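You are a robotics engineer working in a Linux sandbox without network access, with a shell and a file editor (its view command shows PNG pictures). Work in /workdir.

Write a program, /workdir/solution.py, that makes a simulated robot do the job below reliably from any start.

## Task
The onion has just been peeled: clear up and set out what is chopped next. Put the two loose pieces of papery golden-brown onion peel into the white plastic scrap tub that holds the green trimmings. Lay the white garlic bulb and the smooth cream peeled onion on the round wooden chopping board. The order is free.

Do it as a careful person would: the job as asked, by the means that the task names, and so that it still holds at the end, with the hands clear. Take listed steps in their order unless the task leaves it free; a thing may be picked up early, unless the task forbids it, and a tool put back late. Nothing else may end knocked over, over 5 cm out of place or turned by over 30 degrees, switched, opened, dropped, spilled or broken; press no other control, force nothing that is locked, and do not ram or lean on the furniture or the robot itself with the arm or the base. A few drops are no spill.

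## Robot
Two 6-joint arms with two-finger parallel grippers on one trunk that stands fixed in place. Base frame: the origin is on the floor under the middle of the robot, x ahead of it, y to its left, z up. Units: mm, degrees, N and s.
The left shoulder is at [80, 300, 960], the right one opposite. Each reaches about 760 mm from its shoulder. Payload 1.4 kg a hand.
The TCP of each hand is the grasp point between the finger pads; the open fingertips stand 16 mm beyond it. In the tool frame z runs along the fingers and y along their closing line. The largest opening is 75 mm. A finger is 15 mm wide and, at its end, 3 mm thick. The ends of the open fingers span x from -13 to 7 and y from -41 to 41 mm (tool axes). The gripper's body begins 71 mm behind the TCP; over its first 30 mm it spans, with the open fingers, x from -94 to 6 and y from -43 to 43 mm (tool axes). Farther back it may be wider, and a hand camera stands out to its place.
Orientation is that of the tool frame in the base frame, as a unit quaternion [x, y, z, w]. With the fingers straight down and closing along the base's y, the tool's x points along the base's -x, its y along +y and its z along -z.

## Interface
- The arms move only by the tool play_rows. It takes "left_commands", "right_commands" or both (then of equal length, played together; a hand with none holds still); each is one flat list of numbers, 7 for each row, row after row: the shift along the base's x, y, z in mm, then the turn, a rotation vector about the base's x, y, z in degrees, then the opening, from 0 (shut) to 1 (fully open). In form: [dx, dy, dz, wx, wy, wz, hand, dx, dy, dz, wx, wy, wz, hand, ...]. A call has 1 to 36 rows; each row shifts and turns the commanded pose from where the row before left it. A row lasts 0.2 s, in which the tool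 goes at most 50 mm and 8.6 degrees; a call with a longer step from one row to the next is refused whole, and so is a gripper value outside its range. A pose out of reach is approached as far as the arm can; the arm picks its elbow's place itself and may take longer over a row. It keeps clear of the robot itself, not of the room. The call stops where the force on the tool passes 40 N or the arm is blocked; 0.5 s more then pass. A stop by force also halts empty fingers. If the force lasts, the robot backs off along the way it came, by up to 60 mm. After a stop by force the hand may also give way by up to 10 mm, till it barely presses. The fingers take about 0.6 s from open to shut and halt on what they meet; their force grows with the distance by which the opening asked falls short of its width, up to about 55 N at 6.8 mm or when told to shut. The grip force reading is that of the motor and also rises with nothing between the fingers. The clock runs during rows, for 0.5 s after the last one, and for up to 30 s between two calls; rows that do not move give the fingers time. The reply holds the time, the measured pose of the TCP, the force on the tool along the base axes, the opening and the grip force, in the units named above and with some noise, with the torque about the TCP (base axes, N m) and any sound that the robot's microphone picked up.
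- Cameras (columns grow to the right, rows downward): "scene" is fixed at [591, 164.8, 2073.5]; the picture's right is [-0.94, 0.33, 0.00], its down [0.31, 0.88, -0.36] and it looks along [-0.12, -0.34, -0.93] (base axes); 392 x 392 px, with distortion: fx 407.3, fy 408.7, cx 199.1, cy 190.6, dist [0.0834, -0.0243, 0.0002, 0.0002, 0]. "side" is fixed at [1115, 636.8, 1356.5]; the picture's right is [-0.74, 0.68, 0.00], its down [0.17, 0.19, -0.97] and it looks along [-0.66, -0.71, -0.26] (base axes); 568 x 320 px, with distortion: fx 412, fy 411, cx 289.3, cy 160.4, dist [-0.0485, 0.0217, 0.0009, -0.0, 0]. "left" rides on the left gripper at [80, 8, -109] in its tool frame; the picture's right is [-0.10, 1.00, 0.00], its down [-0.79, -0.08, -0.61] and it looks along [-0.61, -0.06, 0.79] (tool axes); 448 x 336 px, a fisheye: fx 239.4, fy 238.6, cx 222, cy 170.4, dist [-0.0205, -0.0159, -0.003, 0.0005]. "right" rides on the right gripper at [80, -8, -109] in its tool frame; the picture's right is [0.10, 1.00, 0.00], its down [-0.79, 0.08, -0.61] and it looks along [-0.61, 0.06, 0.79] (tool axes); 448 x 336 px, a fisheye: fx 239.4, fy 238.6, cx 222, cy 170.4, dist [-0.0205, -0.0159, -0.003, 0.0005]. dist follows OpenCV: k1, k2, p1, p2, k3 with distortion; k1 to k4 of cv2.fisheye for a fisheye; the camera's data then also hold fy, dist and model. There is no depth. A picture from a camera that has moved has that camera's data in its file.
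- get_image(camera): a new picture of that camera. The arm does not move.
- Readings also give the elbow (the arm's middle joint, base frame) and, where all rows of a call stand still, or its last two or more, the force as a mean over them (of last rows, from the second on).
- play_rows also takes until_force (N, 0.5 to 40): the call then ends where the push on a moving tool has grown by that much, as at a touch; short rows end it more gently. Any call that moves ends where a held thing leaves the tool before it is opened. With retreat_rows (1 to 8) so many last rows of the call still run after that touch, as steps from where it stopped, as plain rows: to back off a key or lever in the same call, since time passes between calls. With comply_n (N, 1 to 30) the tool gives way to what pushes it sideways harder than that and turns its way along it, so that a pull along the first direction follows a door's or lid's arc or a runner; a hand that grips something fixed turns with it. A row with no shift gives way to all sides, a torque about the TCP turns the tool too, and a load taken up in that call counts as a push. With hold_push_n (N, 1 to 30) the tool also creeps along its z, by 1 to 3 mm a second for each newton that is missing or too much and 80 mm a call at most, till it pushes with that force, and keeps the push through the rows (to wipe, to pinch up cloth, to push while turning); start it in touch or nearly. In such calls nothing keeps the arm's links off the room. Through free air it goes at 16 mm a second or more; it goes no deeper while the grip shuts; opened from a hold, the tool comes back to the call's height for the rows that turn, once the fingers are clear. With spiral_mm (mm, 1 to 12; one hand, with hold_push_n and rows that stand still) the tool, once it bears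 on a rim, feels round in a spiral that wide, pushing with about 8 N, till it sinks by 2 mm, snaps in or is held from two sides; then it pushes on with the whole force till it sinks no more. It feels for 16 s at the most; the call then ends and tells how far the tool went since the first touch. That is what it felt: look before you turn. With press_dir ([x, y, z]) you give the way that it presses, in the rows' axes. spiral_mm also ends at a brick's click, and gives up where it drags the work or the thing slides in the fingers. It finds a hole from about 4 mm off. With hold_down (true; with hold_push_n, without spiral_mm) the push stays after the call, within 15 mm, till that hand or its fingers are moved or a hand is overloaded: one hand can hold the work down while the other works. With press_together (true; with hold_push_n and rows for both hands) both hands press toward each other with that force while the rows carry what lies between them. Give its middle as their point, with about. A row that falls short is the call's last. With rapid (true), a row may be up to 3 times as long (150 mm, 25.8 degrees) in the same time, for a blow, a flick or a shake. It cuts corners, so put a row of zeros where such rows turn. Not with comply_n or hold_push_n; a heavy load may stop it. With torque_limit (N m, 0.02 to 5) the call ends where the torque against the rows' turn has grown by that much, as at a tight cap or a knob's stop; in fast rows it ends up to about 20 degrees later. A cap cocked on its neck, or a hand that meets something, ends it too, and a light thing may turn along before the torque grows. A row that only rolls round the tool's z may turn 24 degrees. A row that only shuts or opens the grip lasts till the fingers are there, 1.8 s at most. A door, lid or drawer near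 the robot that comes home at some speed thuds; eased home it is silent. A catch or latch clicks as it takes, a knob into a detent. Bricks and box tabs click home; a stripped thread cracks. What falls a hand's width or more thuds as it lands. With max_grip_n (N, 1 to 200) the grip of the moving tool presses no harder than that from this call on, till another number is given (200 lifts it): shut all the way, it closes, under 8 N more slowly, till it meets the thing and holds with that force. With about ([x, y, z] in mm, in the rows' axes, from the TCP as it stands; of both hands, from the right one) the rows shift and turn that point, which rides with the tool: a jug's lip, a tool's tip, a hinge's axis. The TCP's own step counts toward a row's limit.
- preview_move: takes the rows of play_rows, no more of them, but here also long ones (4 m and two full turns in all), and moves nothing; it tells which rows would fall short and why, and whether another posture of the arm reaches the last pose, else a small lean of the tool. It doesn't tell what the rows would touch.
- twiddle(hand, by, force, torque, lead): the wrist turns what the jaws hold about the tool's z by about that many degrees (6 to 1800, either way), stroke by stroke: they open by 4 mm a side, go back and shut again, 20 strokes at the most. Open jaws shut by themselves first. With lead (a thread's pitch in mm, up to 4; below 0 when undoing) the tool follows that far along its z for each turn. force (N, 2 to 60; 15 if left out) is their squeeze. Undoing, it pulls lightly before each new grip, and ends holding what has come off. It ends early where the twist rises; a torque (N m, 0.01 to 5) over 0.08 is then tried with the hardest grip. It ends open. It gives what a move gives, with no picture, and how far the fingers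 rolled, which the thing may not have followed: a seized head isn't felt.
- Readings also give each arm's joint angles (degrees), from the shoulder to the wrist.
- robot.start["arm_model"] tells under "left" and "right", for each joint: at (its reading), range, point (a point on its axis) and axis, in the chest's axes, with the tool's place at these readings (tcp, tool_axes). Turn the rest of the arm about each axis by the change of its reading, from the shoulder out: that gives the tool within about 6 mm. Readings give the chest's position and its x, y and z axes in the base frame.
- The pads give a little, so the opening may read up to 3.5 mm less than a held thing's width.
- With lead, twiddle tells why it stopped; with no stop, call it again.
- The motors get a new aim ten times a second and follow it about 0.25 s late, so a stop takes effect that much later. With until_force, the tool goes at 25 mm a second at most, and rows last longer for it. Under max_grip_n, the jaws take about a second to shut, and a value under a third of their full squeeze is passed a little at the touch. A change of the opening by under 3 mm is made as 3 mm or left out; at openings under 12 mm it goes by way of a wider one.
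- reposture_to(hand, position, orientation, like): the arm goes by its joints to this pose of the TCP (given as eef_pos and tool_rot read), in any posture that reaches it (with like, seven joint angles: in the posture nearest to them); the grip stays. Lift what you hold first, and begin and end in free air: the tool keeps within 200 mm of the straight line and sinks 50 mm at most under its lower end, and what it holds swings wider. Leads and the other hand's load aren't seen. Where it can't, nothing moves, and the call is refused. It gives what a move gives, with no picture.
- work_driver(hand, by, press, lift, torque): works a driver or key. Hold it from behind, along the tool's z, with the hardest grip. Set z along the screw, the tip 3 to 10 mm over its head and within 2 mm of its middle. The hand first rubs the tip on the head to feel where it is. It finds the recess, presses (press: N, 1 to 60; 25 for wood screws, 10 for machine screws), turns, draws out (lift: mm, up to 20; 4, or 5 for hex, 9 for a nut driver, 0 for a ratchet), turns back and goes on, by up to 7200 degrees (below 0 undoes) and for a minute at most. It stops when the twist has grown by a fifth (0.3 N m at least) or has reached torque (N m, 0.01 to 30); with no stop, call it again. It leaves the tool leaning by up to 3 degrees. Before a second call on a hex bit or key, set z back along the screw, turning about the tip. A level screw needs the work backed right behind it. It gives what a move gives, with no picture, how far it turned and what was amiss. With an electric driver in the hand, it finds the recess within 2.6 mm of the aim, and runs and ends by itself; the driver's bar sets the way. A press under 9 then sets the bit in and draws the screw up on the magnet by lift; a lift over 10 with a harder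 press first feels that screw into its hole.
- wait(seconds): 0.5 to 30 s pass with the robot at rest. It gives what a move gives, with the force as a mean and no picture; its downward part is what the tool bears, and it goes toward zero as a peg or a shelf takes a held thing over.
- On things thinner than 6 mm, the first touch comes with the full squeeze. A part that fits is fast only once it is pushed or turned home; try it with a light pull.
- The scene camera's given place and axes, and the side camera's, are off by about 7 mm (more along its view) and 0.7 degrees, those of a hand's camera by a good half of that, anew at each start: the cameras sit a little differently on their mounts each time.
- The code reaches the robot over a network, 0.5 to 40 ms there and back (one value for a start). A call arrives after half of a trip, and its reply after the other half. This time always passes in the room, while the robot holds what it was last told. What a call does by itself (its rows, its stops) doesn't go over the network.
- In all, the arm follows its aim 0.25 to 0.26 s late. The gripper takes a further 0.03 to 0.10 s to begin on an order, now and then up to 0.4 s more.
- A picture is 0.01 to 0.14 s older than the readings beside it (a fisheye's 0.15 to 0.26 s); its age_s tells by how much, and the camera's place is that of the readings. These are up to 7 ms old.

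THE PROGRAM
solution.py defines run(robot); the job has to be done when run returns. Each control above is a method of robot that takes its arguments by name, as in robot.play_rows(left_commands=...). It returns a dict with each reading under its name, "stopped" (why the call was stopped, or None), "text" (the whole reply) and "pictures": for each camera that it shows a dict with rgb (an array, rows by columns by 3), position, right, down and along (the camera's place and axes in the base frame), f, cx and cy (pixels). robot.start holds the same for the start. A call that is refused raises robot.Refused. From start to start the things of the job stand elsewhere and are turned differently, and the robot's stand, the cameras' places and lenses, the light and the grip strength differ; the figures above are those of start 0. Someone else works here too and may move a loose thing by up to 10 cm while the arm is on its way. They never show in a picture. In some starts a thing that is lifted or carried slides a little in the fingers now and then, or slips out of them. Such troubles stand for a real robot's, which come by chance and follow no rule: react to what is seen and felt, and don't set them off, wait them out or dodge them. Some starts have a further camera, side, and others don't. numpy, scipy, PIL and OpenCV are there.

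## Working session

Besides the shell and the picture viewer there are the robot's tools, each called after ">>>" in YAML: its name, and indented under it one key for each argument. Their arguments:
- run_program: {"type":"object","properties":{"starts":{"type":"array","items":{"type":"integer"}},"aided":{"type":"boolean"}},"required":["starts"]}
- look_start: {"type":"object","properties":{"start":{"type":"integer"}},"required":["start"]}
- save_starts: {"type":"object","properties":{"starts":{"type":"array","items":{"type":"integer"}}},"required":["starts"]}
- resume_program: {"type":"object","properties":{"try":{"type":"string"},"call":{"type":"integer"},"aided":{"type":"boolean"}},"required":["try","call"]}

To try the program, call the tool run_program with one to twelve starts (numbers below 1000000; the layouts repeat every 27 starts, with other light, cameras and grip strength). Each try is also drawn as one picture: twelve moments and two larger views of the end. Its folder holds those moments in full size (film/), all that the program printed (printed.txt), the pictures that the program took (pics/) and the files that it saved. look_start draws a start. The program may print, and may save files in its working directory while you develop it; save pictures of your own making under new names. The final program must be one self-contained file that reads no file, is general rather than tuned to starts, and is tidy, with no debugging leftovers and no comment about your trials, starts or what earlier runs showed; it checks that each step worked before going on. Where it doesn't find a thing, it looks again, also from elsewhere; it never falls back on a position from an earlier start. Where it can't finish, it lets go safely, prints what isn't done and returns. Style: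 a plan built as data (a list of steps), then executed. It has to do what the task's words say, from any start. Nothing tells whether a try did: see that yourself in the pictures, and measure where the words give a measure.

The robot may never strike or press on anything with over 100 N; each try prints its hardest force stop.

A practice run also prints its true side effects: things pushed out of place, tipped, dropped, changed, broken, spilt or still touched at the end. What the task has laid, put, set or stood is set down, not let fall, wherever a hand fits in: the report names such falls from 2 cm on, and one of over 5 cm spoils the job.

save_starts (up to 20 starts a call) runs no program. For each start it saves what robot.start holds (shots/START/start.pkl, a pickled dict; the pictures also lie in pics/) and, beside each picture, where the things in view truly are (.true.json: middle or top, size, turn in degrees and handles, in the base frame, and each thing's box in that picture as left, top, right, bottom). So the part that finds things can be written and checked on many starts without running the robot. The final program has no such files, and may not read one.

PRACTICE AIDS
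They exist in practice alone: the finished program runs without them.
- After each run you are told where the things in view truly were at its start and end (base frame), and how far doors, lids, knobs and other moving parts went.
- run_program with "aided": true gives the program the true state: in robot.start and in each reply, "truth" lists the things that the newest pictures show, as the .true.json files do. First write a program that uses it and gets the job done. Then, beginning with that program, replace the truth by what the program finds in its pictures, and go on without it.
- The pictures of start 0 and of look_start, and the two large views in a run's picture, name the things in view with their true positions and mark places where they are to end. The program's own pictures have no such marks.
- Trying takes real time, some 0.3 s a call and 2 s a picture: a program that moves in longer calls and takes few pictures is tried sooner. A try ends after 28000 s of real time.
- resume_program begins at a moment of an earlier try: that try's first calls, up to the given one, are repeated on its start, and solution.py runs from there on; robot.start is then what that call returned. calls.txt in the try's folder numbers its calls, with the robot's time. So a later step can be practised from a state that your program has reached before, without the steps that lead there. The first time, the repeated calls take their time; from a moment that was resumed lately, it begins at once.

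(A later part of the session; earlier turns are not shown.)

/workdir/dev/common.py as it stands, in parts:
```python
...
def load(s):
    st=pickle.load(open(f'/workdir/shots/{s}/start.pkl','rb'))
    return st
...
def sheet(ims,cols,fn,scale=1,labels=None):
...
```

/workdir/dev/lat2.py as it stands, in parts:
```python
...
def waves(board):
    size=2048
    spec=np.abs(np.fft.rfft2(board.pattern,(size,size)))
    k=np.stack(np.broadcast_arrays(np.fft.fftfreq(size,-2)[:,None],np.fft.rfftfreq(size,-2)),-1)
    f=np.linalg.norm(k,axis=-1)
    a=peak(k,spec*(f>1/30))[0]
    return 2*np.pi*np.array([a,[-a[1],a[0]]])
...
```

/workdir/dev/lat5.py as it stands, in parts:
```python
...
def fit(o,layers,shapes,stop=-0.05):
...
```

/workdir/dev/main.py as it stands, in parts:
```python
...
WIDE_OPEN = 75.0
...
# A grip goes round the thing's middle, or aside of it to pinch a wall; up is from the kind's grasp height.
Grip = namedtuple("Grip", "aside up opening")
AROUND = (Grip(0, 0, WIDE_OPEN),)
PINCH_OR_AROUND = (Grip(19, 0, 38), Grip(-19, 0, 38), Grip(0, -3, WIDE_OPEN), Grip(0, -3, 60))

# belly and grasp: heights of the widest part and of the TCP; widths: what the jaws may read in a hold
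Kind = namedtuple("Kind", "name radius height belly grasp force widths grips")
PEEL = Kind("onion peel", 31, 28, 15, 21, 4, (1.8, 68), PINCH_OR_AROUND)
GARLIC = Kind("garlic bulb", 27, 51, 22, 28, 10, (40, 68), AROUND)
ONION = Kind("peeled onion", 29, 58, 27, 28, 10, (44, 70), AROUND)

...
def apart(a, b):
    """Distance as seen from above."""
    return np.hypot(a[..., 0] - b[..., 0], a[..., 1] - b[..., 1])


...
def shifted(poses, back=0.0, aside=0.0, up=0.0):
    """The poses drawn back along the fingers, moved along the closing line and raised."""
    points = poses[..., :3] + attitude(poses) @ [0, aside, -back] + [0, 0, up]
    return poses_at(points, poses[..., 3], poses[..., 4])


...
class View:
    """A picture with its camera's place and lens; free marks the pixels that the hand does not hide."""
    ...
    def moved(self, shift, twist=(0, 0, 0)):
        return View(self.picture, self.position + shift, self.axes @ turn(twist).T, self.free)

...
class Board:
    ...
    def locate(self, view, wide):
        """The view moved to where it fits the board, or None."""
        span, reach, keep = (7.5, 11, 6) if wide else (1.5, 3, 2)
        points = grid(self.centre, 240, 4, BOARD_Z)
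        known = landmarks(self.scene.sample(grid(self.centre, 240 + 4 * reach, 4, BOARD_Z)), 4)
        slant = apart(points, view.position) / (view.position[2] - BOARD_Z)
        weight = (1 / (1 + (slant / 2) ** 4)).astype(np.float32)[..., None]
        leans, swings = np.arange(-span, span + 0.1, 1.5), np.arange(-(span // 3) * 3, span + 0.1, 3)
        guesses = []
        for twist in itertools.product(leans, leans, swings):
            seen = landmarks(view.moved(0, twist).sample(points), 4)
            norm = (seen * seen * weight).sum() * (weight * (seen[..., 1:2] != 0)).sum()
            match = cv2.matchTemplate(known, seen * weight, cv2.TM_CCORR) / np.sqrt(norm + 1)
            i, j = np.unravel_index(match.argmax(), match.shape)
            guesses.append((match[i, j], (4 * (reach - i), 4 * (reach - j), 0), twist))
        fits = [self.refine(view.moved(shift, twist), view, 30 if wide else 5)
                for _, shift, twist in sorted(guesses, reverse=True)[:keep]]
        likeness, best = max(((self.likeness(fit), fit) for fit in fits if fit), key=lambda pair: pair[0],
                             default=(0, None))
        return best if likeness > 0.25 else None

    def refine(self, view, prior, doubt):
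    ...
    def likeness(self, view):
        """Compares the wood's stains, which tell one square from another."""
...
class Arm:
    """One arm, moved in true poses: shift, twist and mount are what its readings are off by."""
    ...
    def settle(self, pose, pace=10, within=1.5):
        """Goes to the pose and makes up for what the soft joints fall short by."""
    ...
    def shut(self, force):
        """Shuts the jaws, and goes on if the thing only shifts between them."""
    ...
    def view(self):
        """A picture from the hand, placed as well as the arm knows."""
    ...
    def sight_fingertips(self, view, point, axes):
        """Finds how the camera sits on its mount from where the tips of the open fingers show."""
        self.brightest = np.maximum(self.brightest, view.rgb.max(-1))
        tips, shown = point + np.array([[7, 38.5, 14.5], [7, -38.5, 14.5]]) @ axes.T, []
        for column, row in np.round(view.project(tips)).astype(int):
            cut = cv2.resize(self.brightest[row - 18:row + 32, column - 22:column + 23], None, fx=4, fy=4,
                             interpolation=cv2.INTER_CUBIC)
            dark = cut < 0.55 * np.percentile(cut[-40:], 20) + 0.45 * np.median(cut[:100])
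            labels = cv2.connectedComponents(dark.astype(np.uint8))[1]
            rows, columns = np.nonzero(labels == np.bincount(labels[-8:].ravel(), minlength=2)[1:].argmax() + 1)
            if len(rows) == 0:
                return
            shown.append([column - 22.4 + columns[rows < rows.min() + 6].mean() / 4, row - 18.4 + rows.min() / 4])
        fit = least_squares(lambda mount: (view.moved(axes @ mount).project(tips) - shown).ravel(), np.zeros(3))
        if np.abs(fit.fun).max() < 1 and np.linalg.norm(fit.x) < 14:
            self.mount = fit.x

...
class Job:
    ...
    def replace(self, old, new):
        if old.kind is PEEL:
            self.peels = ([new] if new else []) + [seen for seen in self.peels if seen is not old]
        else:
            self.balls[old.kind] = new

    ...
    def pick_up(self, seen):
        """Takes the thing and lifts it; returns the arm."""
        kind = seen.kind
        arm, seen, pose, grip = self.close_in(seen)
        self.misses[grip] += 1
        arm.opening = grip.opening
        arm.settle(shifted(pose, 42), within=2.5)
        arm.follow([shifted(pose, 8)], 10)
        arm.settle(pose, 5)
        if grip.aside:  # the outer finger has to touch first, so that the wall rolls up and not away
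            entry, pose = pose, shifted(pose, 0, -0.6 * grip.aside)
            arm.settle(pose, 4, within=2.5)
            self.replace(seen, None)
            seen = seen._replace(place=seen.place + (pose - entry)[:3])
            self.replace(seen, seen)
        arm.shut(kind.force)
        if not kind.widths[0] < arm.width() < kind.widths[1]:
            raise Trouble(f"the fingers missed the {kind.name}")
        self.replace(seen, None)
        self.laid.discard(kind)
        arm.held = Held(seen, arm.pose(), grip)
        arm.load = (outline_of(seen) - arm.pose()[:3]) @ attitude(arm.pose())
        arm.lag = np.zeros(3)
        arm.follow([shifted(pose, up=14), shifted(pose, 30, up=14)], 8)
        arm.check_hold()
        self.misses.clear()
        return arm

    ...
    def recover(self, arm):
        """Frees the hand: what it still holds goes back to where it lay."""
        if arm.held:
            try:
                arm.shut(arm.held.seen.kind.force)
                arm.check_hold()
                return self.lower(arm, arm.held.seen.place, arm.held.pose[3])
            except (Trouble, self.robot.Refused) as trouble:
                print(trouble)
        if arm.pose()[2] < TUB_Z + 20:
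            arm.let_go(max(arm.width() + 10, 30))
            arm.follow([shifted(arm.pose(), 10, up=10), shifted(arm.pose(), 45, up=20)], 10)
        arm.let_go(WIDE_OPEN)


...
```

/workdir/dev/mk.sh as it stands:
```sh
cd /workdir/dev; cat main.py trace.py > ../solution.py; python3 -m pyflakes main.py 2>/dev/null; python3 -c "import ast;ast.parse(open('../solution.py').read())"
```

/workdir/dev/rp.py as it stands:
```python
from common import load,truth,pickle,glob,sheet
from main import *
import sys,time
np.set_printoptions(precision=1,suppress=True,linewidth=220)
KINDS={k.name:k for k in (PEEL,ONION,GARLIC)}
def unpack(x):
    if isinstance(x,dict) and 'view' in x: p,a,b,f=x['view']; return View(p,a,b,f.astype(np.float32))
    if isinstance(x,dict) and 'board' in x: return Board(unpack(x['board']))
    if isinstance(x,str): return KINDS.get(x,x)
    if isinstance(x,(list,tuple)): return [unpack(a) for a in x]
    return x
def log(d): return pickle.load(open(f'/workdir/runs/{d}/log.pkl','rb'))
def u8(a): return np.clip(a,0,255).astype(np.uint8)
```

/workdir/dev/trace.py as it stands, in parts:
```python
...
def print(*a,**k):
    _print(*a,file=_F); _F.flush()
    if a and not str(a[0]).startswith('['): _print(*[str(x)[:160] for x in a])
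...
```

```bash
cd /workdir; python3 dev/g_stats.py 010; grep -h "lifted" runs/010_start*/trace.txt | cut -c1-220 | grep -v "w 5[0-9]"
```

```text
== runs/010_start110
[26 l z940 ptilt 0 h 80 off -31 tilt 40 op 19/38 err -6.8 -4.9 | w 9.2 grip 6.1 rel9
[67 r z910 ptilt 29 h 340 off -6 tilt 28 op 19/38 err -16.9  -9.2 | w 13.7 grip 4.1 rel7 TUBTrue
[114 l z940 ptilt 36 h 210 off -15 tilt 28 op -19/38 err -5.7  1.6 | w 9.0 grip 8.1 rel9
[154 r z910 ptilt 33 h 180 off 6 tilt 24 op -19/38 err 0.8 6.8 | w 0.0 grip 0.0 the fingers missed the onion p rel0
[192 r z910 ptilt 36 h 180 off 2 tilt 44 op -19/38 err  2.8 27.  | w 9.1 grip 5.8 rel9 TUBTrue
== runs/010_start116
[29 l z940 ptilt 0 h 10 off 2 tilt 20 op 19/38 err -0.2  0.  | w 11.5 grip 7.8 rel8
[72 r z910 ptilt 29 h 340 off -2 tilt 24 op 19/38 err  2.9 -1.4 | w 11.2 grip 4.0 rel9 TUBTrue
[117 l z940 ptilt 36 h 120 off 13 tilt 40 op -19/38 err 5.8 5.4 | w 8.7 grip 7.9 rel9
[161 r z910 ptilt 33 h 180 off 5 tilt 24 op -19/38 err 0.6 0.6 | w 19.6 grip 2.6 rel4 TUBTrue
== runs/010_start117
[24 l z940 ptilt 0 h 0 off 4 tilt 36 op 19/38 err 0.4 1.  | w 8.6 grip 7.8 rel9
[65 r z910 ptilt 37 h 330 off 7 tilt 28 op 19/38 err -2.6  3.4 | w 10.2 grip 3.6 rel8 TUBTrue
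[108 l z940 ptilt 36 h 220 off -22 tilt 36 op -19/38 err -4.6  5.1 | w 8.0 grip 22.6 rel8
[150 r z910 ptilt 33 h 160 off 7 tilt 24 op -19/38 err -6.2 10.4 | w 8.0 grip 4.8 rel7 TUBTrue
== runs/010_start120
[27 r z940 ptilt 0 h 140 off 43 tilt 44 op -19/38 err 1.1 0.5 | w 0.0 grip 31.9 the fingers missed the onion p rel0
[61 r z940 ptilt 29 h 320 off 41 tilt 44 op 19/38 err -2.   2.4 | w 0.0 grip 42.2 the fingers missed the onion p rel0
[93 r z940 ptilt 29 h 330 off 33 tilt 44 op 19/38 err -0.4  2.1 | w 0.0 grip 10.1 the fingers missed the onion p rel0
[124 r z940 ptilt 36 h 160 off 39 tilt 44 op -19/38 err 5.6 1.7 | w 0.2 grip 0.1 the fingers missed the onion p rel0
[156 r z940 ptilt 36 h 30 off 79 tilt 44 op 19/38 err 10.5  7.3 | w 0.7 grip 0.0 the fingers missed the onion p rel1
[185 l z940 ptilt 36 h 100 off 11 tilt 36 op -19/38 err 5.9 4.9 | w 8.1 grip 6.9 rel8
[223 r z940 ptilt 36 h 160 off 0 tilt 44 op -19/38 err 0.6 2.2 | w 0.0 grip 10.0 the fingers missed the onion p rel0
[255 r z940 ptilt 36 h 170 off 24 tilt 44 op -19/38 err 3.4 1.9 | w 0.0 grip 9.7 the fingers missed the onion p rel0
[287 r z940 ptilt 36 h 160 off 37 tilt 44 op -19/38 err 5.  1.4 | w 0.0 grip 42.2 the fingers missed the onion p rel0
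[319 r z940 ptilt 36 h 160 off 40 tilt 44 op -19/38 err 3.5 2.3 | w 0.0 grip 42.3 the fingers missed the onion p rel0
[346 l z940 ptilt 36 h 140 off -7 tilt 28 op 0/75 err 3.5 5.1 | w 35.9 grip 6.3 LEFT@349r6 the onion peel has slipped fro rel0
[376 l z940 ptilt 36 h 160 off -2 tilt 28 op 0/60 err 4.1 6.  | w 37.0 grip 3.7 LEFT@381r7 the onion peel has slipped fro rel0
[417 r z940 ptilt 31 h 0 off 32 tilt 44 op 19/38 err 2.1 2.5 | w 0.0 grip 10.0 the fingers missed the onion p rel0
[449 r z940 ptilt 29 h 330 off 32 tilt 44 op 19/38 err -2.8  0.8 | w 0.5 grip 0.1 the fingers missed the onion p rel0
[30 t50]  lifted w 9.2 [([534.0, 322.0, 950.0], -137.0, 36), ([487.0, 194.0, 976.0], -126.0, 31)] tcp [470.  190.5 990.3  48.1  39.3]
[71 t118]  lifted w 7.1 [([534.0, 322.0, 950.0], -137.0, 36), ([426.0, -11.0, 943.0], 168.0, 43)] tcp [409.2  -5.2 963.6  -9.1  27.2]
[118 t186]  lifted w 8.5 [([520.0, 324.0, 975.0], -147.0, 42), ([448.0, -127.0, 926.0], -148.0, 17)] tcp [516.7 309.5 991.6  27.5  26.9]
[196 t314]  lifted w 9.1 [([447.0, 50.0, 944.0], 175.0, 39), ([448.0, -127.0, 926.0], -148.0, 17)] tcp [441.8  64.1 957.  -11.1  43.2]
[33 t49]  lifted w 7.6 [([576.0, 319.0, 950.0], 121.0, 36), ([508.0, 212.0, 982.0], -163.0, 44)] tcp [ 503.7  221.1 1001.4    6.7   19.7]
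[76 t127]  lifted w 9.2 [([576.0, 319.0, 950.0], 121.0, 36), ([386.0, 12.0, 948.0], 175.0, 41)] tcp [382.6  20.6 964.5  -6.5  23.8]
[121 t193]  lifted w 9.0 [([565.0, 331.0, 974.0], 139.0, 38), ([400.0, -130.0, 928.0], -164.0, 29)] tcp [559.5 335.5 988.9 -46.2  39. ]
[165 t270]  lifted w 3.9 [([399.0, 12.0, 940.0], 161.0, 52), ([400.0, -130.0, 928.0], -164.0, 29)] tcp [399.8   2.4 964.4   3.7  23.5]
[28 t46]  lifted w 8.6 [([483.0, 195.0, 950.0], -124.0, 36), ([603.0, 251.0, 981.0], 3.0, 34)] tcp [601.5 262.2 994.3  -5.5  36.2]
[69 t114]  lifted w 7.7 [([483.0, 195.0, 950.0], -124.0, 36), ([430.0, -14.0, 947.0], -3.0, 41)] tcp [426.1   4.1 962.3 -10.7  26.9]
[112 t176]  lifted w 8.0 [([462.0, 190.0, 979.0], -135.0, 37), ([454.0, -152.0, 926.0], 36.0, 11)] tcp [464.5 181.5 990.7  33.5  35.3]
[154 t238]  lifted w 8.0 [([429.0, -15.0, 946.0], 175.0, 48), ([454.0, -152.0, 926.0], 36.0, 11)] tcp [421.3 -16.4 962.2  -4.7  23.2]
[189 t334]  lifted w 8.1 [([528.0, 153.0, 975.0], 123.0, 38), ([550.0, 12.0, 950.0], 156.0, 31)] tcp [522.6 154.7 989.1 -61.8  34.9]
[380 t670]  lifted w 37.0 [([519.0, 142.0, 978.0], 163.0, 36), ([550.0, 12.0, 950.0], 156.0, 31)] tcp [520.8 146.4 988.1 -20.1  27.3]
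```

```bash
cd /workdir; grep -v "spots" runs/010_start120/trace.txt | sed -n '1,27p' | cut -c1-200; grep "employ" runs/010_start120/trace.txt | cut -c1-120 | awk 'NR%4==0'; grep STOCK runs/010_start120/trace.txt | tail -6 | cut -c1-20,200-420; ls runs/010_start120/pics | head -30 | tr '\n' ' '
```

```text
[3 t6] STOCK board [622.9 140.6 940. ] tub [ 474.9 -391.4  995. ]  ERR [ 5. 13.] | onion [ 502.9 -136.4  910. ] h0 r0 s1.00 ERR [4. 5.] | bulb [414.9 302.6 910. ] h0 r0 s0.93 ERR [8. 2.] |
[5 t14]   locate WIDE 0.46 d [-3.   8.7 -6.1] [-0.4 -1.9 -1.1]
[5 t14] employ right shift [-0.4  6.5 -3.3] twist [-1.5 -1.3 -1.1] mount [0. 0. 0.]
[7 t20]   locate  0.52 d [ 1.6  0.2 -1.7] [ 0.2 -0.1  0.4]
[9 t23]   locate  0.57 d [-0.7 -0.3  0. ] [-0.1  0.  -0.2]
[11 t25]   locate  0.53 d [-1.3  1.2 -0.2] [-0.1  0.   0.1]
[11 t25]  peels peel [530.   12.1 940. ] h130 r20 s0.58 ERR [1.1 0.5] -5 (tilt 0) | peel [483.5 103.6 940. ] h140 r40 s0.50 ERR [4.6 1. ] -15 (tilt 36) |
[11 t25]  grasp right [526.   12.3 961.   -2.4  44. ] -19/38 cost 8.0
[11 t25]  grasp right [526.   12.3 961.   -2.4  44. ] -19/38 cost 8.0
[11 t25] employ right shift [-1.1  8.1 -5.2] twist [-1.6 -1.2 -0.8] mount [0. 0. 0.]
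[14 t31]   locate  0.50 d [ 4.9 -8.9  2.6] [ 0.  -0.4  0.2]
[16 t33]   locate  0.41 d [-0.8  2.  -0.2] [ 0.1 -0.   0.2]
[18 t34]   locate  0.40 d [ 0.3 -0.9  0.4] [-0.  -0.  -0.1]
[18 t34]  peels peel [530.   12.1 940. ] h140 r20 s0.63 ERR [1.1 0.5] 5 (tilt 0) |
[18 t34]  grasp right [526.   12.3 961.   -2.4  44. ] -19/38 cost 6.1
[21 t38]   settle [496.1  -5.5 991.2  -2.4  44. ] off [ 0.4  0.1  0.9 -0.1 -0. ] F [-3.  -0.9 -2.4]
[26 t44]   settle [525.2  -6.7 961.   -2.4  44. ] off [ 0.4  0.2 -2.2 -0.2  0.4] F [0.3 0.  0.8]
[27 t46]   settle [525.7   4.7 961.   -2.4  44. ] off [ 1.6 -1.  -1.4  0.3  0.4] F [-5.3 -5.2 -1.9]
[28 t49]   opening 0 -> 0.0 grip 31.9
[29 t50]   opening 0 -> 0.0 grip 31.3
the fingers missed the onion peel
[30 t52]   opening 8 -> 8.1 grip 0.2
[31 t53]   opening 30 -> 29.9 grip 0.1
[33 t57]   opening 38 -> 38.0 grip 0.1
[34 t59]   opening 75 -> 75.0 grip 0.0
[36 t64] STOCK board [623.  140.6 940. ] tub [ 475.  -389.4  995. ]  ERR [ 5. 15.] | onion [ 503.  -136.4  910. ] h0 r0 s1.00 ERR [4. 5.] | bulb [415.  302.6 910. ] h0 r0 s0.94 ERR [8. 2.] | peel [530
[38 t70]   locate WIDE 0.65 d [-11.2  -4.7   1.8] [-1.6 -0.1 -0.6]
[45 t88] employ right shift [ 3.4  1.  -1.5] twist [-1.8 -1.6 -0.5] mount [0. 0. 0.]
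[108 t198] employ right shift [-1.2  7.7 -4.8] twist [-1.6 -1.3 -0.9] mount [0. 0. 0.]
[171 t308] employ left shift [-9.2 -8.3  1.3] twist [-1.4 -0.4 -0.9] mount [ 3.5  2.7 -3.9]
[239 t428] employ right shift [ 2.2  3.4 -2.5] twist [-2.  -1.5 -0.4] mount [0. 0. 0.]
[303 t545] employ right shift [ 1.9  3.5 -2.6] twist [-1.7 -1.4 -0.9] mount [0. 0. 0.]
[364 t648] employ left shift [-10.4  -7.6   1.1] twist [-1.  -0.3 -1.4] mount [ 3.4  2.8 -3.8]
[432 t759] employ right shift [-0.6  7.6 -5.2] twist [-1.6 -1.2 -1. ] mount [0. 0. 0.]
[488 t855] employ left shift [-7.4 -7.8  1.9] twist [-1.9 -0.6 -0.3] mount [ 3.3  3.1 -3.8]
[358 t636] STOCK boa528.6   3.6 940. ] h10 r180 s0.23 ERR [-8.4  1. ] 34 (tilt 31) |
[390 t687] STOCK boa537.6   2.1 940. ] h350 r40 s0.28 ERR [ 0.6 -0.5] 14 (tilt 31) |
[426 t748] STOCK boa540.8  -6.1 940. ] h0 r40 s0.51 ERR [-4.3 -9.7] 30 (tilt 29) | peel [489.6  77.1 940. ] h160 r40 s0.25 ERR [0.5 3.5] -14 (tilt 36) |
[458 t799] STOCK boa542.7  -7.  940. ] h330 r20 s0.55 ERR [ 53.7 -80.6] -24 (tilt 36) | peel [494.3  73.4 940. ] h170 r40 s0.45 ERR [ 5.2 -0.2] -4 (tilt 36) |
[486 t850] STOCK boa.7  -7.  940. ] h330 r20 s0.55 ERR [ 53.7 -80.6] -24 (tilt 36) | peel [494.3  73.4 940. ] h170 r40 s0.45 ERR [ 5.2 -0.2] -4 (tilt 36) |
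[510 t886] STOCK boa.7  -7.  940. ] h330 r20 s0.55 ERR [ 53.9 -80.9] -24 (tilt 36) | peel [494.3  73.4 940. ] h170 r40 s0.45 ERR [ 5.4 -0.6] -4 (tilt 36) |
000_left.json 000_left.png 000_right.json 000_right.png 000_scene.json 000_scene.png 000_side.json 000_side.png 004_scene.json 004_scene.png 007_right.json 007_right.png 010_right.json 010_right.png 012_right.json 012_right.png 014_right.json 014_right.png 018_right.json 018_right.png 020_right.json 020_right.png 022_right.json 022_right.png 045_scene.json 045_scene.png 048_left.json 048_left.png 051_left.json 051_left.png 
```

```bash
cd /workdir/dev; cat t_tip2.py | head -30; cat > t_a.py <<'EOF'
from rp import *
import json
d='/workdir/runs/010_start120/pics/'
fs=sorted(glob.glob(d+'*_right.png'))[:8]
br=0;ims=[]
for f in fs:
    im=cv2.imread(f)[...,::-1].astype(np.float32); br=np.maximum(br,im.max(-1))
J=json.load(open(fs[-1][:-3]+'json')); print(J)
a=cv2.imread(fs[-1])[...,::-1]
sheet([a[100:240,110:340].copy(),np.dstack([u8(br)]*3)[100:240,110:340].copy()],2,'/tmp/a.png',2.8,['a','b'])
EOF
python3 t_a.py
```

```text
from common import *
from vis import *
np.set_printoptions(precision=1,suppress=True,linewidth=200)
def mount(views,p,R,tip=(6.5,38.5,15)):
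    v=views[-1]; grey=np.max([w.rgb.max(-1) for w in views],0).astype(np.float32)
    tips=p+np.array([tip,np.multiply(tip,[1,-1,1])])@R.T; found=[]
    for u,w in np.round(v.project(tips)).astype(int):
        cut=cv2.resize(grey[w-18:w+32,u-22:u+23],None,fx=4,fy=4,interpolation=cv2.INTER_CUBIC)
        dark=np.percentile(cut[-40:],20); light=np.percentile(cut[:100],50)
        n,lab=cv2.connectedComponents((cut<0.55*dark+0.45*light).astype(np.uint8))
        i,j=np.nonzero(lab==np.bincount(lab[-8:].ravel(),minlength=2)[1:].argmax()+1)
        found.append([u-22+(j[i<i.min()+6].mean()-1.5)/4,w-18+(i.min()-1.5)/4])
    f=least_squares(lambda t:(v.moved(R@t).project(tips)-found).ravel(),np.zeros(3))
    return f.x,abs(f.fun).max()
A=[]
for d in sorted(glob.glob('../runs/005_*')):
    sc,T,out=pickle.load(open(d+'/reg.pkl','rb')); line=d[-7:]
    for h in ('left','right'):
        L=[o for k in out for o in out[k] if o[0]==h]; arm=L[-1][4]; p=np.array(arm[h+'_eef_pos']); R=Ro.from_quat(arm[h+'_tool_rot']).as_matrix()
        a=mount([o[1] for o in L],p,R); b=mount([o[1] for o in L[-3:]],p,R); A.append(a[0]); line+=f' | {a[0]} {a[1]:.1f} {b[0]} {b[1]:.1f}'
    print(line)
print(np.mean(A,0),np.std(A,0))
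{'position': [351.5, 6.2, 1029.1], 'right': [-0.0435, 0.9973, -0.0595], 'down': [0.178, 0.0664, 0.9818], 'along': [0.983, 0.0322, -0.1804], 'f': 239.4, 'cx': 222.0, 'cy': 170.4, 'fy': 238.6, 'dist': [-0.0205, -0.0159, -0.003, 0.0005], 'model': 'fisheye', 'age_s': 0.181}
```

View /tmp/a.png

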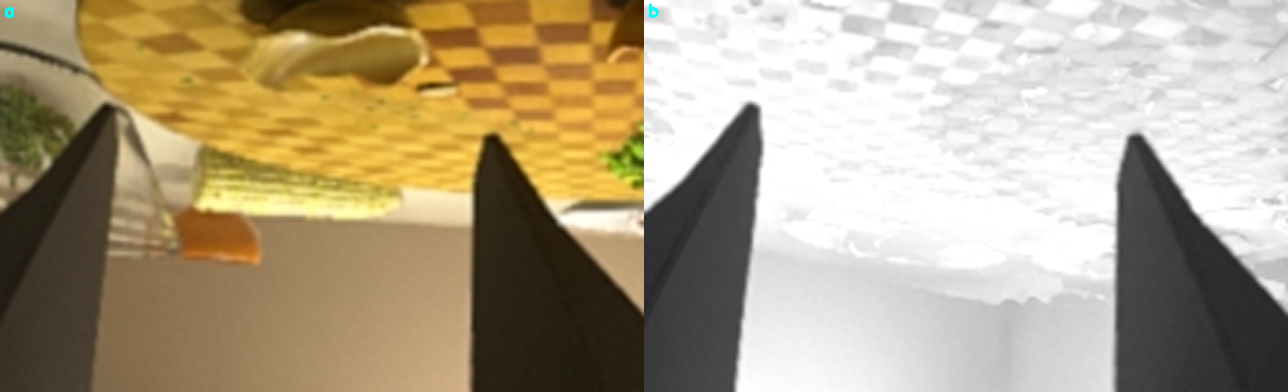

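```bash
cd /workdir/dev; cat > t_mount.py <<'EOF'
from rp import *
import json,main,os
from scipy.optimize import least_squares as ls
REC=[]
def spy(f,x0,**k):
    r=ls(f,x0,**k); REC.append(r); return r
main.least_squares=spy
for d in sorted(glob.glob('/workdir/runs/008*'))+sorted(glob.glob('/workdir/runs/007*')):
  line=d[-8:]
  for side,sg in (('left',1),('right',-1)):
    fs=sorted(glob.glob(d+'/pics/*_%s.png'%side))[1:8]
    a=Arm.__new__(Arm); a.brightest=0; a.mount=np.zeros(3); REC.clear()
    for f in fs:
        J=json.load(open(f[:-3]+'json')); J['rgb']=cv2.imread(f)[...,::-1]; v=View(J)
        loc=np.array([[-0.0998*sg,0.995,0],[-0.789,-0.0792*sg,-0.609],[-0.606,-0.0608*sg,0.793]]); loc=Rotation.from_matrix(loc).as_matrix()
        axes=v.axes.T@loc; point=v.position-axes@[80,8*sg,-109]
        a.sight_fingertips(v,point,axes)
    line+=' | '+' '.join('%.1f'%abs(r.fun).max() for r in REC)+(' %s'%REC[-1].x if REC else '')
  print(line)
EOF
python3 t_mount.py
```

```text
start110 | 1.9 0.3 0.2 0.4 0.1 0.1 0.1 [ 0.3 -0.5  2.9] | 0.3 0.4 0.5 0.5 0.5 0.5 0.5 [-0.2 -0.2  5.6]
start111 | 0.4 0.1 0.0 0.0 2.3 0.2 0.2 [14.1  5.  11. ] | 0.9 0.2 0.0 0.0 0.1 0.1 0.1 [-3.7  3.6  4.1]
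start114 | 2.4 0.0 0.1 0.1 0.2 0.1 0.1 [ 3.8  1.3 -1.4] | 0.2 0.3 0.3 0.3 0.3 0.1 0.1 [-0.9  6.8  1. ]
start115 | 1.3 0.2 0.3 0.2 0.2 0.2 0.2 [ 4.1 -2.5 -3. ] | 5.2 1.0 0.5 0.6 7.0 0.6 0.6 [-0.9  7.6  4.1]
start116 | 8.3 0.0 0.0 0.3 0.3 0.4 0.4 [-3.2 -5.   4.1] | 
start117 | 0.4 0.4 0.3 0.3 0.3 0.2 0.3 [-3.2  3.   1.6] | 0.1 0.1 0.1 0.1 0.1 0.0 0.0 [-1.9  1.2  1.5]
start118 | 0.2 0.5 0.3 0.3 0.3 0.3 0.3 [ 2.4  1.7 -4.9] | 0.2 0.2 0.2 0.3 5.9 2.7 3.9 [-8.7  0.6 17.9]
start119 | 0.1 0.1 0.1 9.7 [10.3  1.4  2.9] | 0.5 0.0 0.0 0.0 0.0 0.0 0.0 [-5.6  0.4  1.1]
start120 | 0.6 0.5 0.5 0.5 0.5 0.5 0.5 [ 3.   2.7 -4.6] | 1.2 0.3 0.3 0.3 0.1 0.1 0.1 [-7.2  4.  11.7]
start121 | 2.4 0.1 0.4 0.1 0.1 0.1 0.1 [2.6 1.4 5. ] | 0.2 0.2 0.3 0.3 10.7 17.9 18.2 [-1.1 -0.8  0.5]
7_start0 | 0.1 0.3 0.3 2.4 [ 5.8  2.4 -2.6] | 1.6 0.2 0.2 0.2 0.2 0.2 0.2 [-0.5  1.8 -0.3]
7_start1 | 1.9 0.2 0.1 0.0 0.0 0.0 0.0 [-1.5 -0.8  0.2] | 2.8 0.2 0.2 0.2 0.9 5.2 5.4 [ 15.4   3.5 -23.4]
7_start4 | 5.8 0.4 0.2 0.4 0.4 0.5 0.5 [-3.6 -2.   8.1] | 0.6 0.3 0.4 0.4 0.4 0.4 0.4 [-2.8 -0.4 -3.5]
7_start5 | 4.7 0.4 0.6 0.1 0.0 0.1 0.0 [ 7.8  3.3 -4.2] | 
```

```bash
cd /workdir; for s in 110 116 117; do awk '/employ right/{p=1} /opening 0/{p=0} p' runs/010_start$s/trace.txt | grep "locate\|peels\|employ" | grep -v tub | cut -c1-130 | head -32; echo; done | head -75
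```

```text
[44 t78] employ right shift [-10.1   1.8   1. ] twist [ 0.2 -0.6 -0.4] mount [ 0.5 -0.6  6. ]
[46 t85]   locate  0.46 d [ 1.6  0.9 -0.6] [ 0.3 -0.1 -0.1]
[48 t88]   locate  0.70 d [ 0.8 -0.2 -0.7] [-0.2  0.  -0.2]
[50 t90]   locate  0.45 d [-1.8  1.1  0.1] [-0.2 -0.   0.1]
[50 t90]  peels peel [435.8  -4.2 910. ] h340 r40 s0.93 ERR [-6.4 -6.2] -17 (tilt 29) |
[50 t90] employ right shift [-9.1  3.1 -0. ] twist [ 0.2 -0.7 -0.7] mount [1.3 0.1 3.9]
[53 t97]   locate  0.51 d [-0.1 -1.7 -1.6] [ 0.4 -0.5  0.1]
[55 t98]   locate  0.49 d [-4.1  1.7  2.1] [ 0.  -0.   0.2]
[57 t100]   locate  0.46 d [ 0.3 -0.4 -0.2] [-0.  -0.  -0.2]
[57 t100]  peels peel [425.3  -7.2 910. ] h340 r40 s0.95 ERR [-16.9  -9.2] -17 (tilt 29) |
[138 t226] employ right shift [-11.5   0.8   4.2] twist [ 0.6 -1.1 -0.8] mount [-0.4 -0.4  7. ]
[141 t232]   locate  0.69 d [-0.3  2.2 -3.8] [-0.3 -0.3  0.2]
[143 t234]   locate  0.64 d [-1.1  1.6  1.6] [ 0.2 -0.2  0.2]
[145 t236]   locate  0.29 d [15.1 19.2 -0.8] [0.  0.5 0.7]
[145 t236]  peels peel [432.   38.5 910. ] h180 r40 s0.56 ERR [0.8 6.8] -6 (tilt 33) |
[170 t281] employ right shift [ 1.5 25.8  1.1] twist [ 0.5 -1.   0.3] mount [-0.3 -0.2  7. ]
[173 t288]   locate  0.39 d [-4.2  1.5 -1. ] [-0.1 -0.4 -0.3]
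[175 t290]   locate  0.40 d [-0.3  3.9 -1. ] [ 0.1 -0.1 -0.1]
[177 t291]   locate  FAILED
[177 t291]  peels peel [460.6  72.8 910. ] h170 r40 s0.66 ERR [-1.7 24. ] 3 (tilt 36) |
[177 t291] employ right shift [-2.7 30.4  0.2] twist [ 0.2 -1.4 -0.1] mount [-0.1  0.1  6.9]
[180 t295]   locate  FAILED
[182 t296]   locate  FAILED
[184 t298]   locate  FAILED
[184 t298]  peels peel [465.1  75.8 910. ] h180 r40 s0.61 ERR [ 2.8 27. ] 13 (tilt 36) |

[55 t96] employ right shift [12.2 -2.7 -8.5] twist [-2.4  2.   0.7] mount [0. 0. 0.]
[58 t105]   locate  0.54 d [ -4.3 -14.5   9.1] [0.4 0.3 0.7]
[60 t106]   locate  0.48 d [-1.5  0.7 -0.3] [-0.   0.1  0.3]
[62 t108]   locate  0.44 d [ 1.4 -1.4  0.7] [-0.1 -0.  -0.3]
[62 t108]  peels peel [403.3   1.7 910. ] h340 r40 s1.15 ERR [ 2.9 -1.4] -15 (tilt 29) |
[141 t234] employ right shift [  5.7 -15.    1.8] twist [-1.5  1.5  1.5] mount [-5.5  7.1 10.2]
[144 t241]   locate  0.78 d [ 2.   0.9 -2.1] [-0.7  0.  -0. ]
[146 t242]   locate  0.77 d [-1.9  0.2  0.5] [ 0.  -0.   0.2]
[148 t244]   locate  0.76 d [ 1.6 -0.7  0. ] [ 0.  -0.  -0.3]
[148 t244]  peels peel [421.1   0.7 910. ] h180 r40 s1.07 ERR [0.6 0.6] 1 (tilt 33) |

[42 t74] employ right shift [ 0.2 -5.7 -6.9] twist [ 0.9  1.6 -2.9] mount [-1.1  0.7  2.2]
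[44 t81]   locate  0.59 d [-4.3  5.7  4.5] [-0.5 -0.7 -0.2]
[46 t83]   locate  0.66 d [ 1.2 -1.5 -0.2] [-0.2  0.1 -0.4]
[48 t85]   locate  0.59 d [ 0.9 -0.6 -1.1] [-0.2  0.1  0.1]
[48 t85]  peels peel [441.2 -12.5 910. ] h330 r40 s1.02 ERR [-2.6  3.4] -12 (tilt 37) |
[48 t85] employ right shift [-0.7 -4.  -3.7] twist [-0.   1.5 -3.4] mount [-1.5  0.5  2.6]
[51 t92]   locate  0.65 d [ 1.2 -0.8 -0.6] [ 0.6 -0.4  0.1]
[53 t94]   locate  0.61 d [-2.8  1.7  0.4] [ 0.  -0.1  0.2]
[55 t95]   locate  0.54 d [-0.4 -0.6  1. ] [-0.   0.1 -0.1]
[55 t95]  peels peel [441.2 -12.5 910. ] h330 r40 s0.99 ERR [-2.6  3.4] -12 (tilt 37) |
[125 t197] employ right shift [-4.  -1.  -1.3] twist [ 0.5  1.2 -3.3] mount [-1.3  0.2  2.8]
[127 t203]   locate  0.67 d [ 1.4 -0.8 -0.6] [-0.3 -0.1 -0.2]
[129 t206]   locate  0.74 d [ 1.  -0.4 -0.3] [-0.2  0.1  0. ]
[131 t208]   locate  0.63 d [ 0.6 -0.9 -0.1] [-0.2  0.1  0.1]
[131 t208]  peels peel [437.3 -18.1 910. ] h160 r40 s0.92 ERR [-4.7  5.9] -8 (tilt 33) | peel [ 461.3 -154.6  910. ] h10 r40 s0.62
[131 t208] employ right shift [-1.1 -4.2 -3.1] twist [-0.   1.6 -3.3] mount [-0.9  0.5  2.8]
[134 t214]   locate  0.77 d [ 1.3 -0.3 -0.7] [ 0.6 -0.4  0. ]
[136 t216]   locate  0.74 d [-1.9  2.   0. ] [-0.  -0.   0.2]
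[138 t217]   locate  0.73 d [ 1.2 -2.   0.2] [-0.1  0.  -0.3]
[138 t217]  peels peel [435.8 -13.6 910. ] h160 r20 s0.96 ERR [-6.2 10.4] -8 (tilt 33) |
```

```bash
cd /workdir/dev; cat > t_lock.py <<'EOF'
from rp import *
import os
R=[]
for d in sorted(os.listdir('/workdir/runs')):
    if not os.path.exists(f'/workdir/runs/{d}/log.pkl') or d<'008' or d[:3]=='009': continue
    n=0
    for e in log(d):
        if e[0] not in('find_peels','find_ball'): continue
        if e[0]=='find_peels': V,b=unpack(e[2][:2]); V=V[:3]
        else:
            if not e[2][1]['view'][0].get('model'): continue
            V=[unpack(e[2][1])]; b=unpack(e[2][2])
        n+=1
        if n>14: break
        a=2*np.pi*b.waves/(b.waves[0]@b.waves[0]); a=np.c_[a,[0,0]]
        for v in V[::2]:
            t0=time.time(); l=b.likeness(v); nb=[b.likeness(v.moved(s)) for s in (*a,*-a)]; R.append((l,max(nb),d,e[1],time.time()-t0))
A=np.array([r[:2] for r in R]); print(len(A),'t',R[-1][-1],np.linalg.norm(a[0]))
print('like',np.percentile(A[:,0],[0,2,5,25,50,95]).round(2).tolist(),'neigh',np.percentile(A[:,1],[5,50,95,99,100]).round(2).tolist())
for r in sorted(R,key=lambda r:r[0]-r[1])[:22]: print('%.2f %.2f %s %d'%r[:4])
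EOF
python3 t_lock.py 2>&1 | grep -v Warn
```

```text
278 t 0.09483575820922852 27.20768978320681
like [-0.27, 0.34, 0.44, 0.58, 0.73, 1.0] neigh [0.3, 0.47, 0.64, 0.66, 0.84]
-0.11 0.84 008_start110 81
-0.27 0.11 008_start121 77
0.12 0.34 008_start110 81
0.51 0.62 008_start115 59
0.18 0.20 008_start121 87
0.38 0.32 008_start119 18
0.34 0.26 008_start121 87
0.52 0.44 008_start111 21
0.52 0.44 010_start120 11
0.32 0.23 008_start121 52
0.53 0.44 008_start120 11
0.34 0.25 008_start121 52
0.47 0.37 010_start110 18
0.45 0.35 008_start110 18
0.43 0.33 008_start110 54
0.35 0.25 008_start120 78
0.56 0.45 008_start114 11
0.46 0.35 008_start114 18
0.39 0.28 008_start117 54
0.41 0.30 008_start120 18
0.37 0.26 008_start120 78
0.46 0.34 010_start110 57
```

```bash
cd /workdir/dev; python3 - <<'EOF'
s=open('main.py').read()
def rep(a,b,n=1):
    global s
    assert s.count(a)==n,(s.count(a),a)
    s=s.replace(a,b)
rep('''Grip = namedtuple("Grip", "aside up opening")
AROUND = (Grip(0, 0, WIDE_OPEN),)
PINCH_OR_AROUND = (Grip(19, 0, 38), Grip(-19, 0, 38), Grip(0, -3, WIDE_OPEN), Grip(0, -3, 60))
''','''Grip = namedtuple("Grip", "aside up opening force")
AROUND = (Grip(0, 0, WIDE_OPEN, 10),)
PINCH_OR_AROUND = (Grip(19, 0, 38, 10), Grip(-19, 0, 38, 10), Grip(0, -3, WIDE_OPEN, 4), Grip(0, -3, 60, 4))
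''')
rep('belly grasp force widths grips','belly grasp widths grips')
rep('15, 21, 4, (1.8','15, 21, (1.8'); rep('22, 28, 10, (40','22, 28, (40'); rep('27, 28, 10, (44','27, 28, (44')
rep('arm.shut(kind.force)','arm.shut(grip.force)'); rep('arm.shut(arm.held.seen.kind.force)','arm.shut(arm.held.grip.force)')
rep('np.linalg.norm(fit.x) < 14','np.linalg.norm(fit.x) < 25')
rep('''        likeness, best = max(((self.likeness(fit), fit) for fit in fits if fit), key=lambda pair: pair[0],
                             default=(0, None))
        return best if likeness > 0.25 else None
''','''
        def merit(fit):
            return self.likeness(fit) - (0.001 if wide else 0.004) * apart(fit.position, view.position)

        best = max(filter(None, fits), key=merit, default=None)
        if best is None:
            return None
        periods = np.c_[2 * np.pi * self.waves / (self.waves[0] @ self.waves[0]), [0, 0]]
        best = max([best] + [best.moved(period) for period in (*periods, *-periods)], key=merit)
        return best if merit(best) > 0.25 else None
''')
rep('''            self.replace(seen, None)
            seen = seen._replace(place=seen.place + (pose - entry)[:3])
            self.replace(seen, seen)
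        arm.shut(grip.force)
''','''        arm.shut(grip.force)
''')
rep('''        if grip.aside:  # the outer finger has to touch first, so that the wall rolls up and not away
            entry, pose = pose, shifted(pose, 0, -0.6 * grip.aside)
            arm.settle(pose, 4, within=2.5)
''','''        entry, pose = pose, shifted(pose, 0, -0.6 * grip.aside)
        if grip.aside:  # the outer finger has to touch first, so that the wall rolls up and not away
            arm.settle(pose, 4, within=2.5)
''')
rep('''        self.laid.discard(kind)
        arm.held''','''        self.laid.discard(kind)
        seen = seen._replace(place=seen.place + (pose - entry)[:3])
        arm.held''')
open('main.py','w').write(s)
EOF
sh mk.sh
```

```text
(no output)
```

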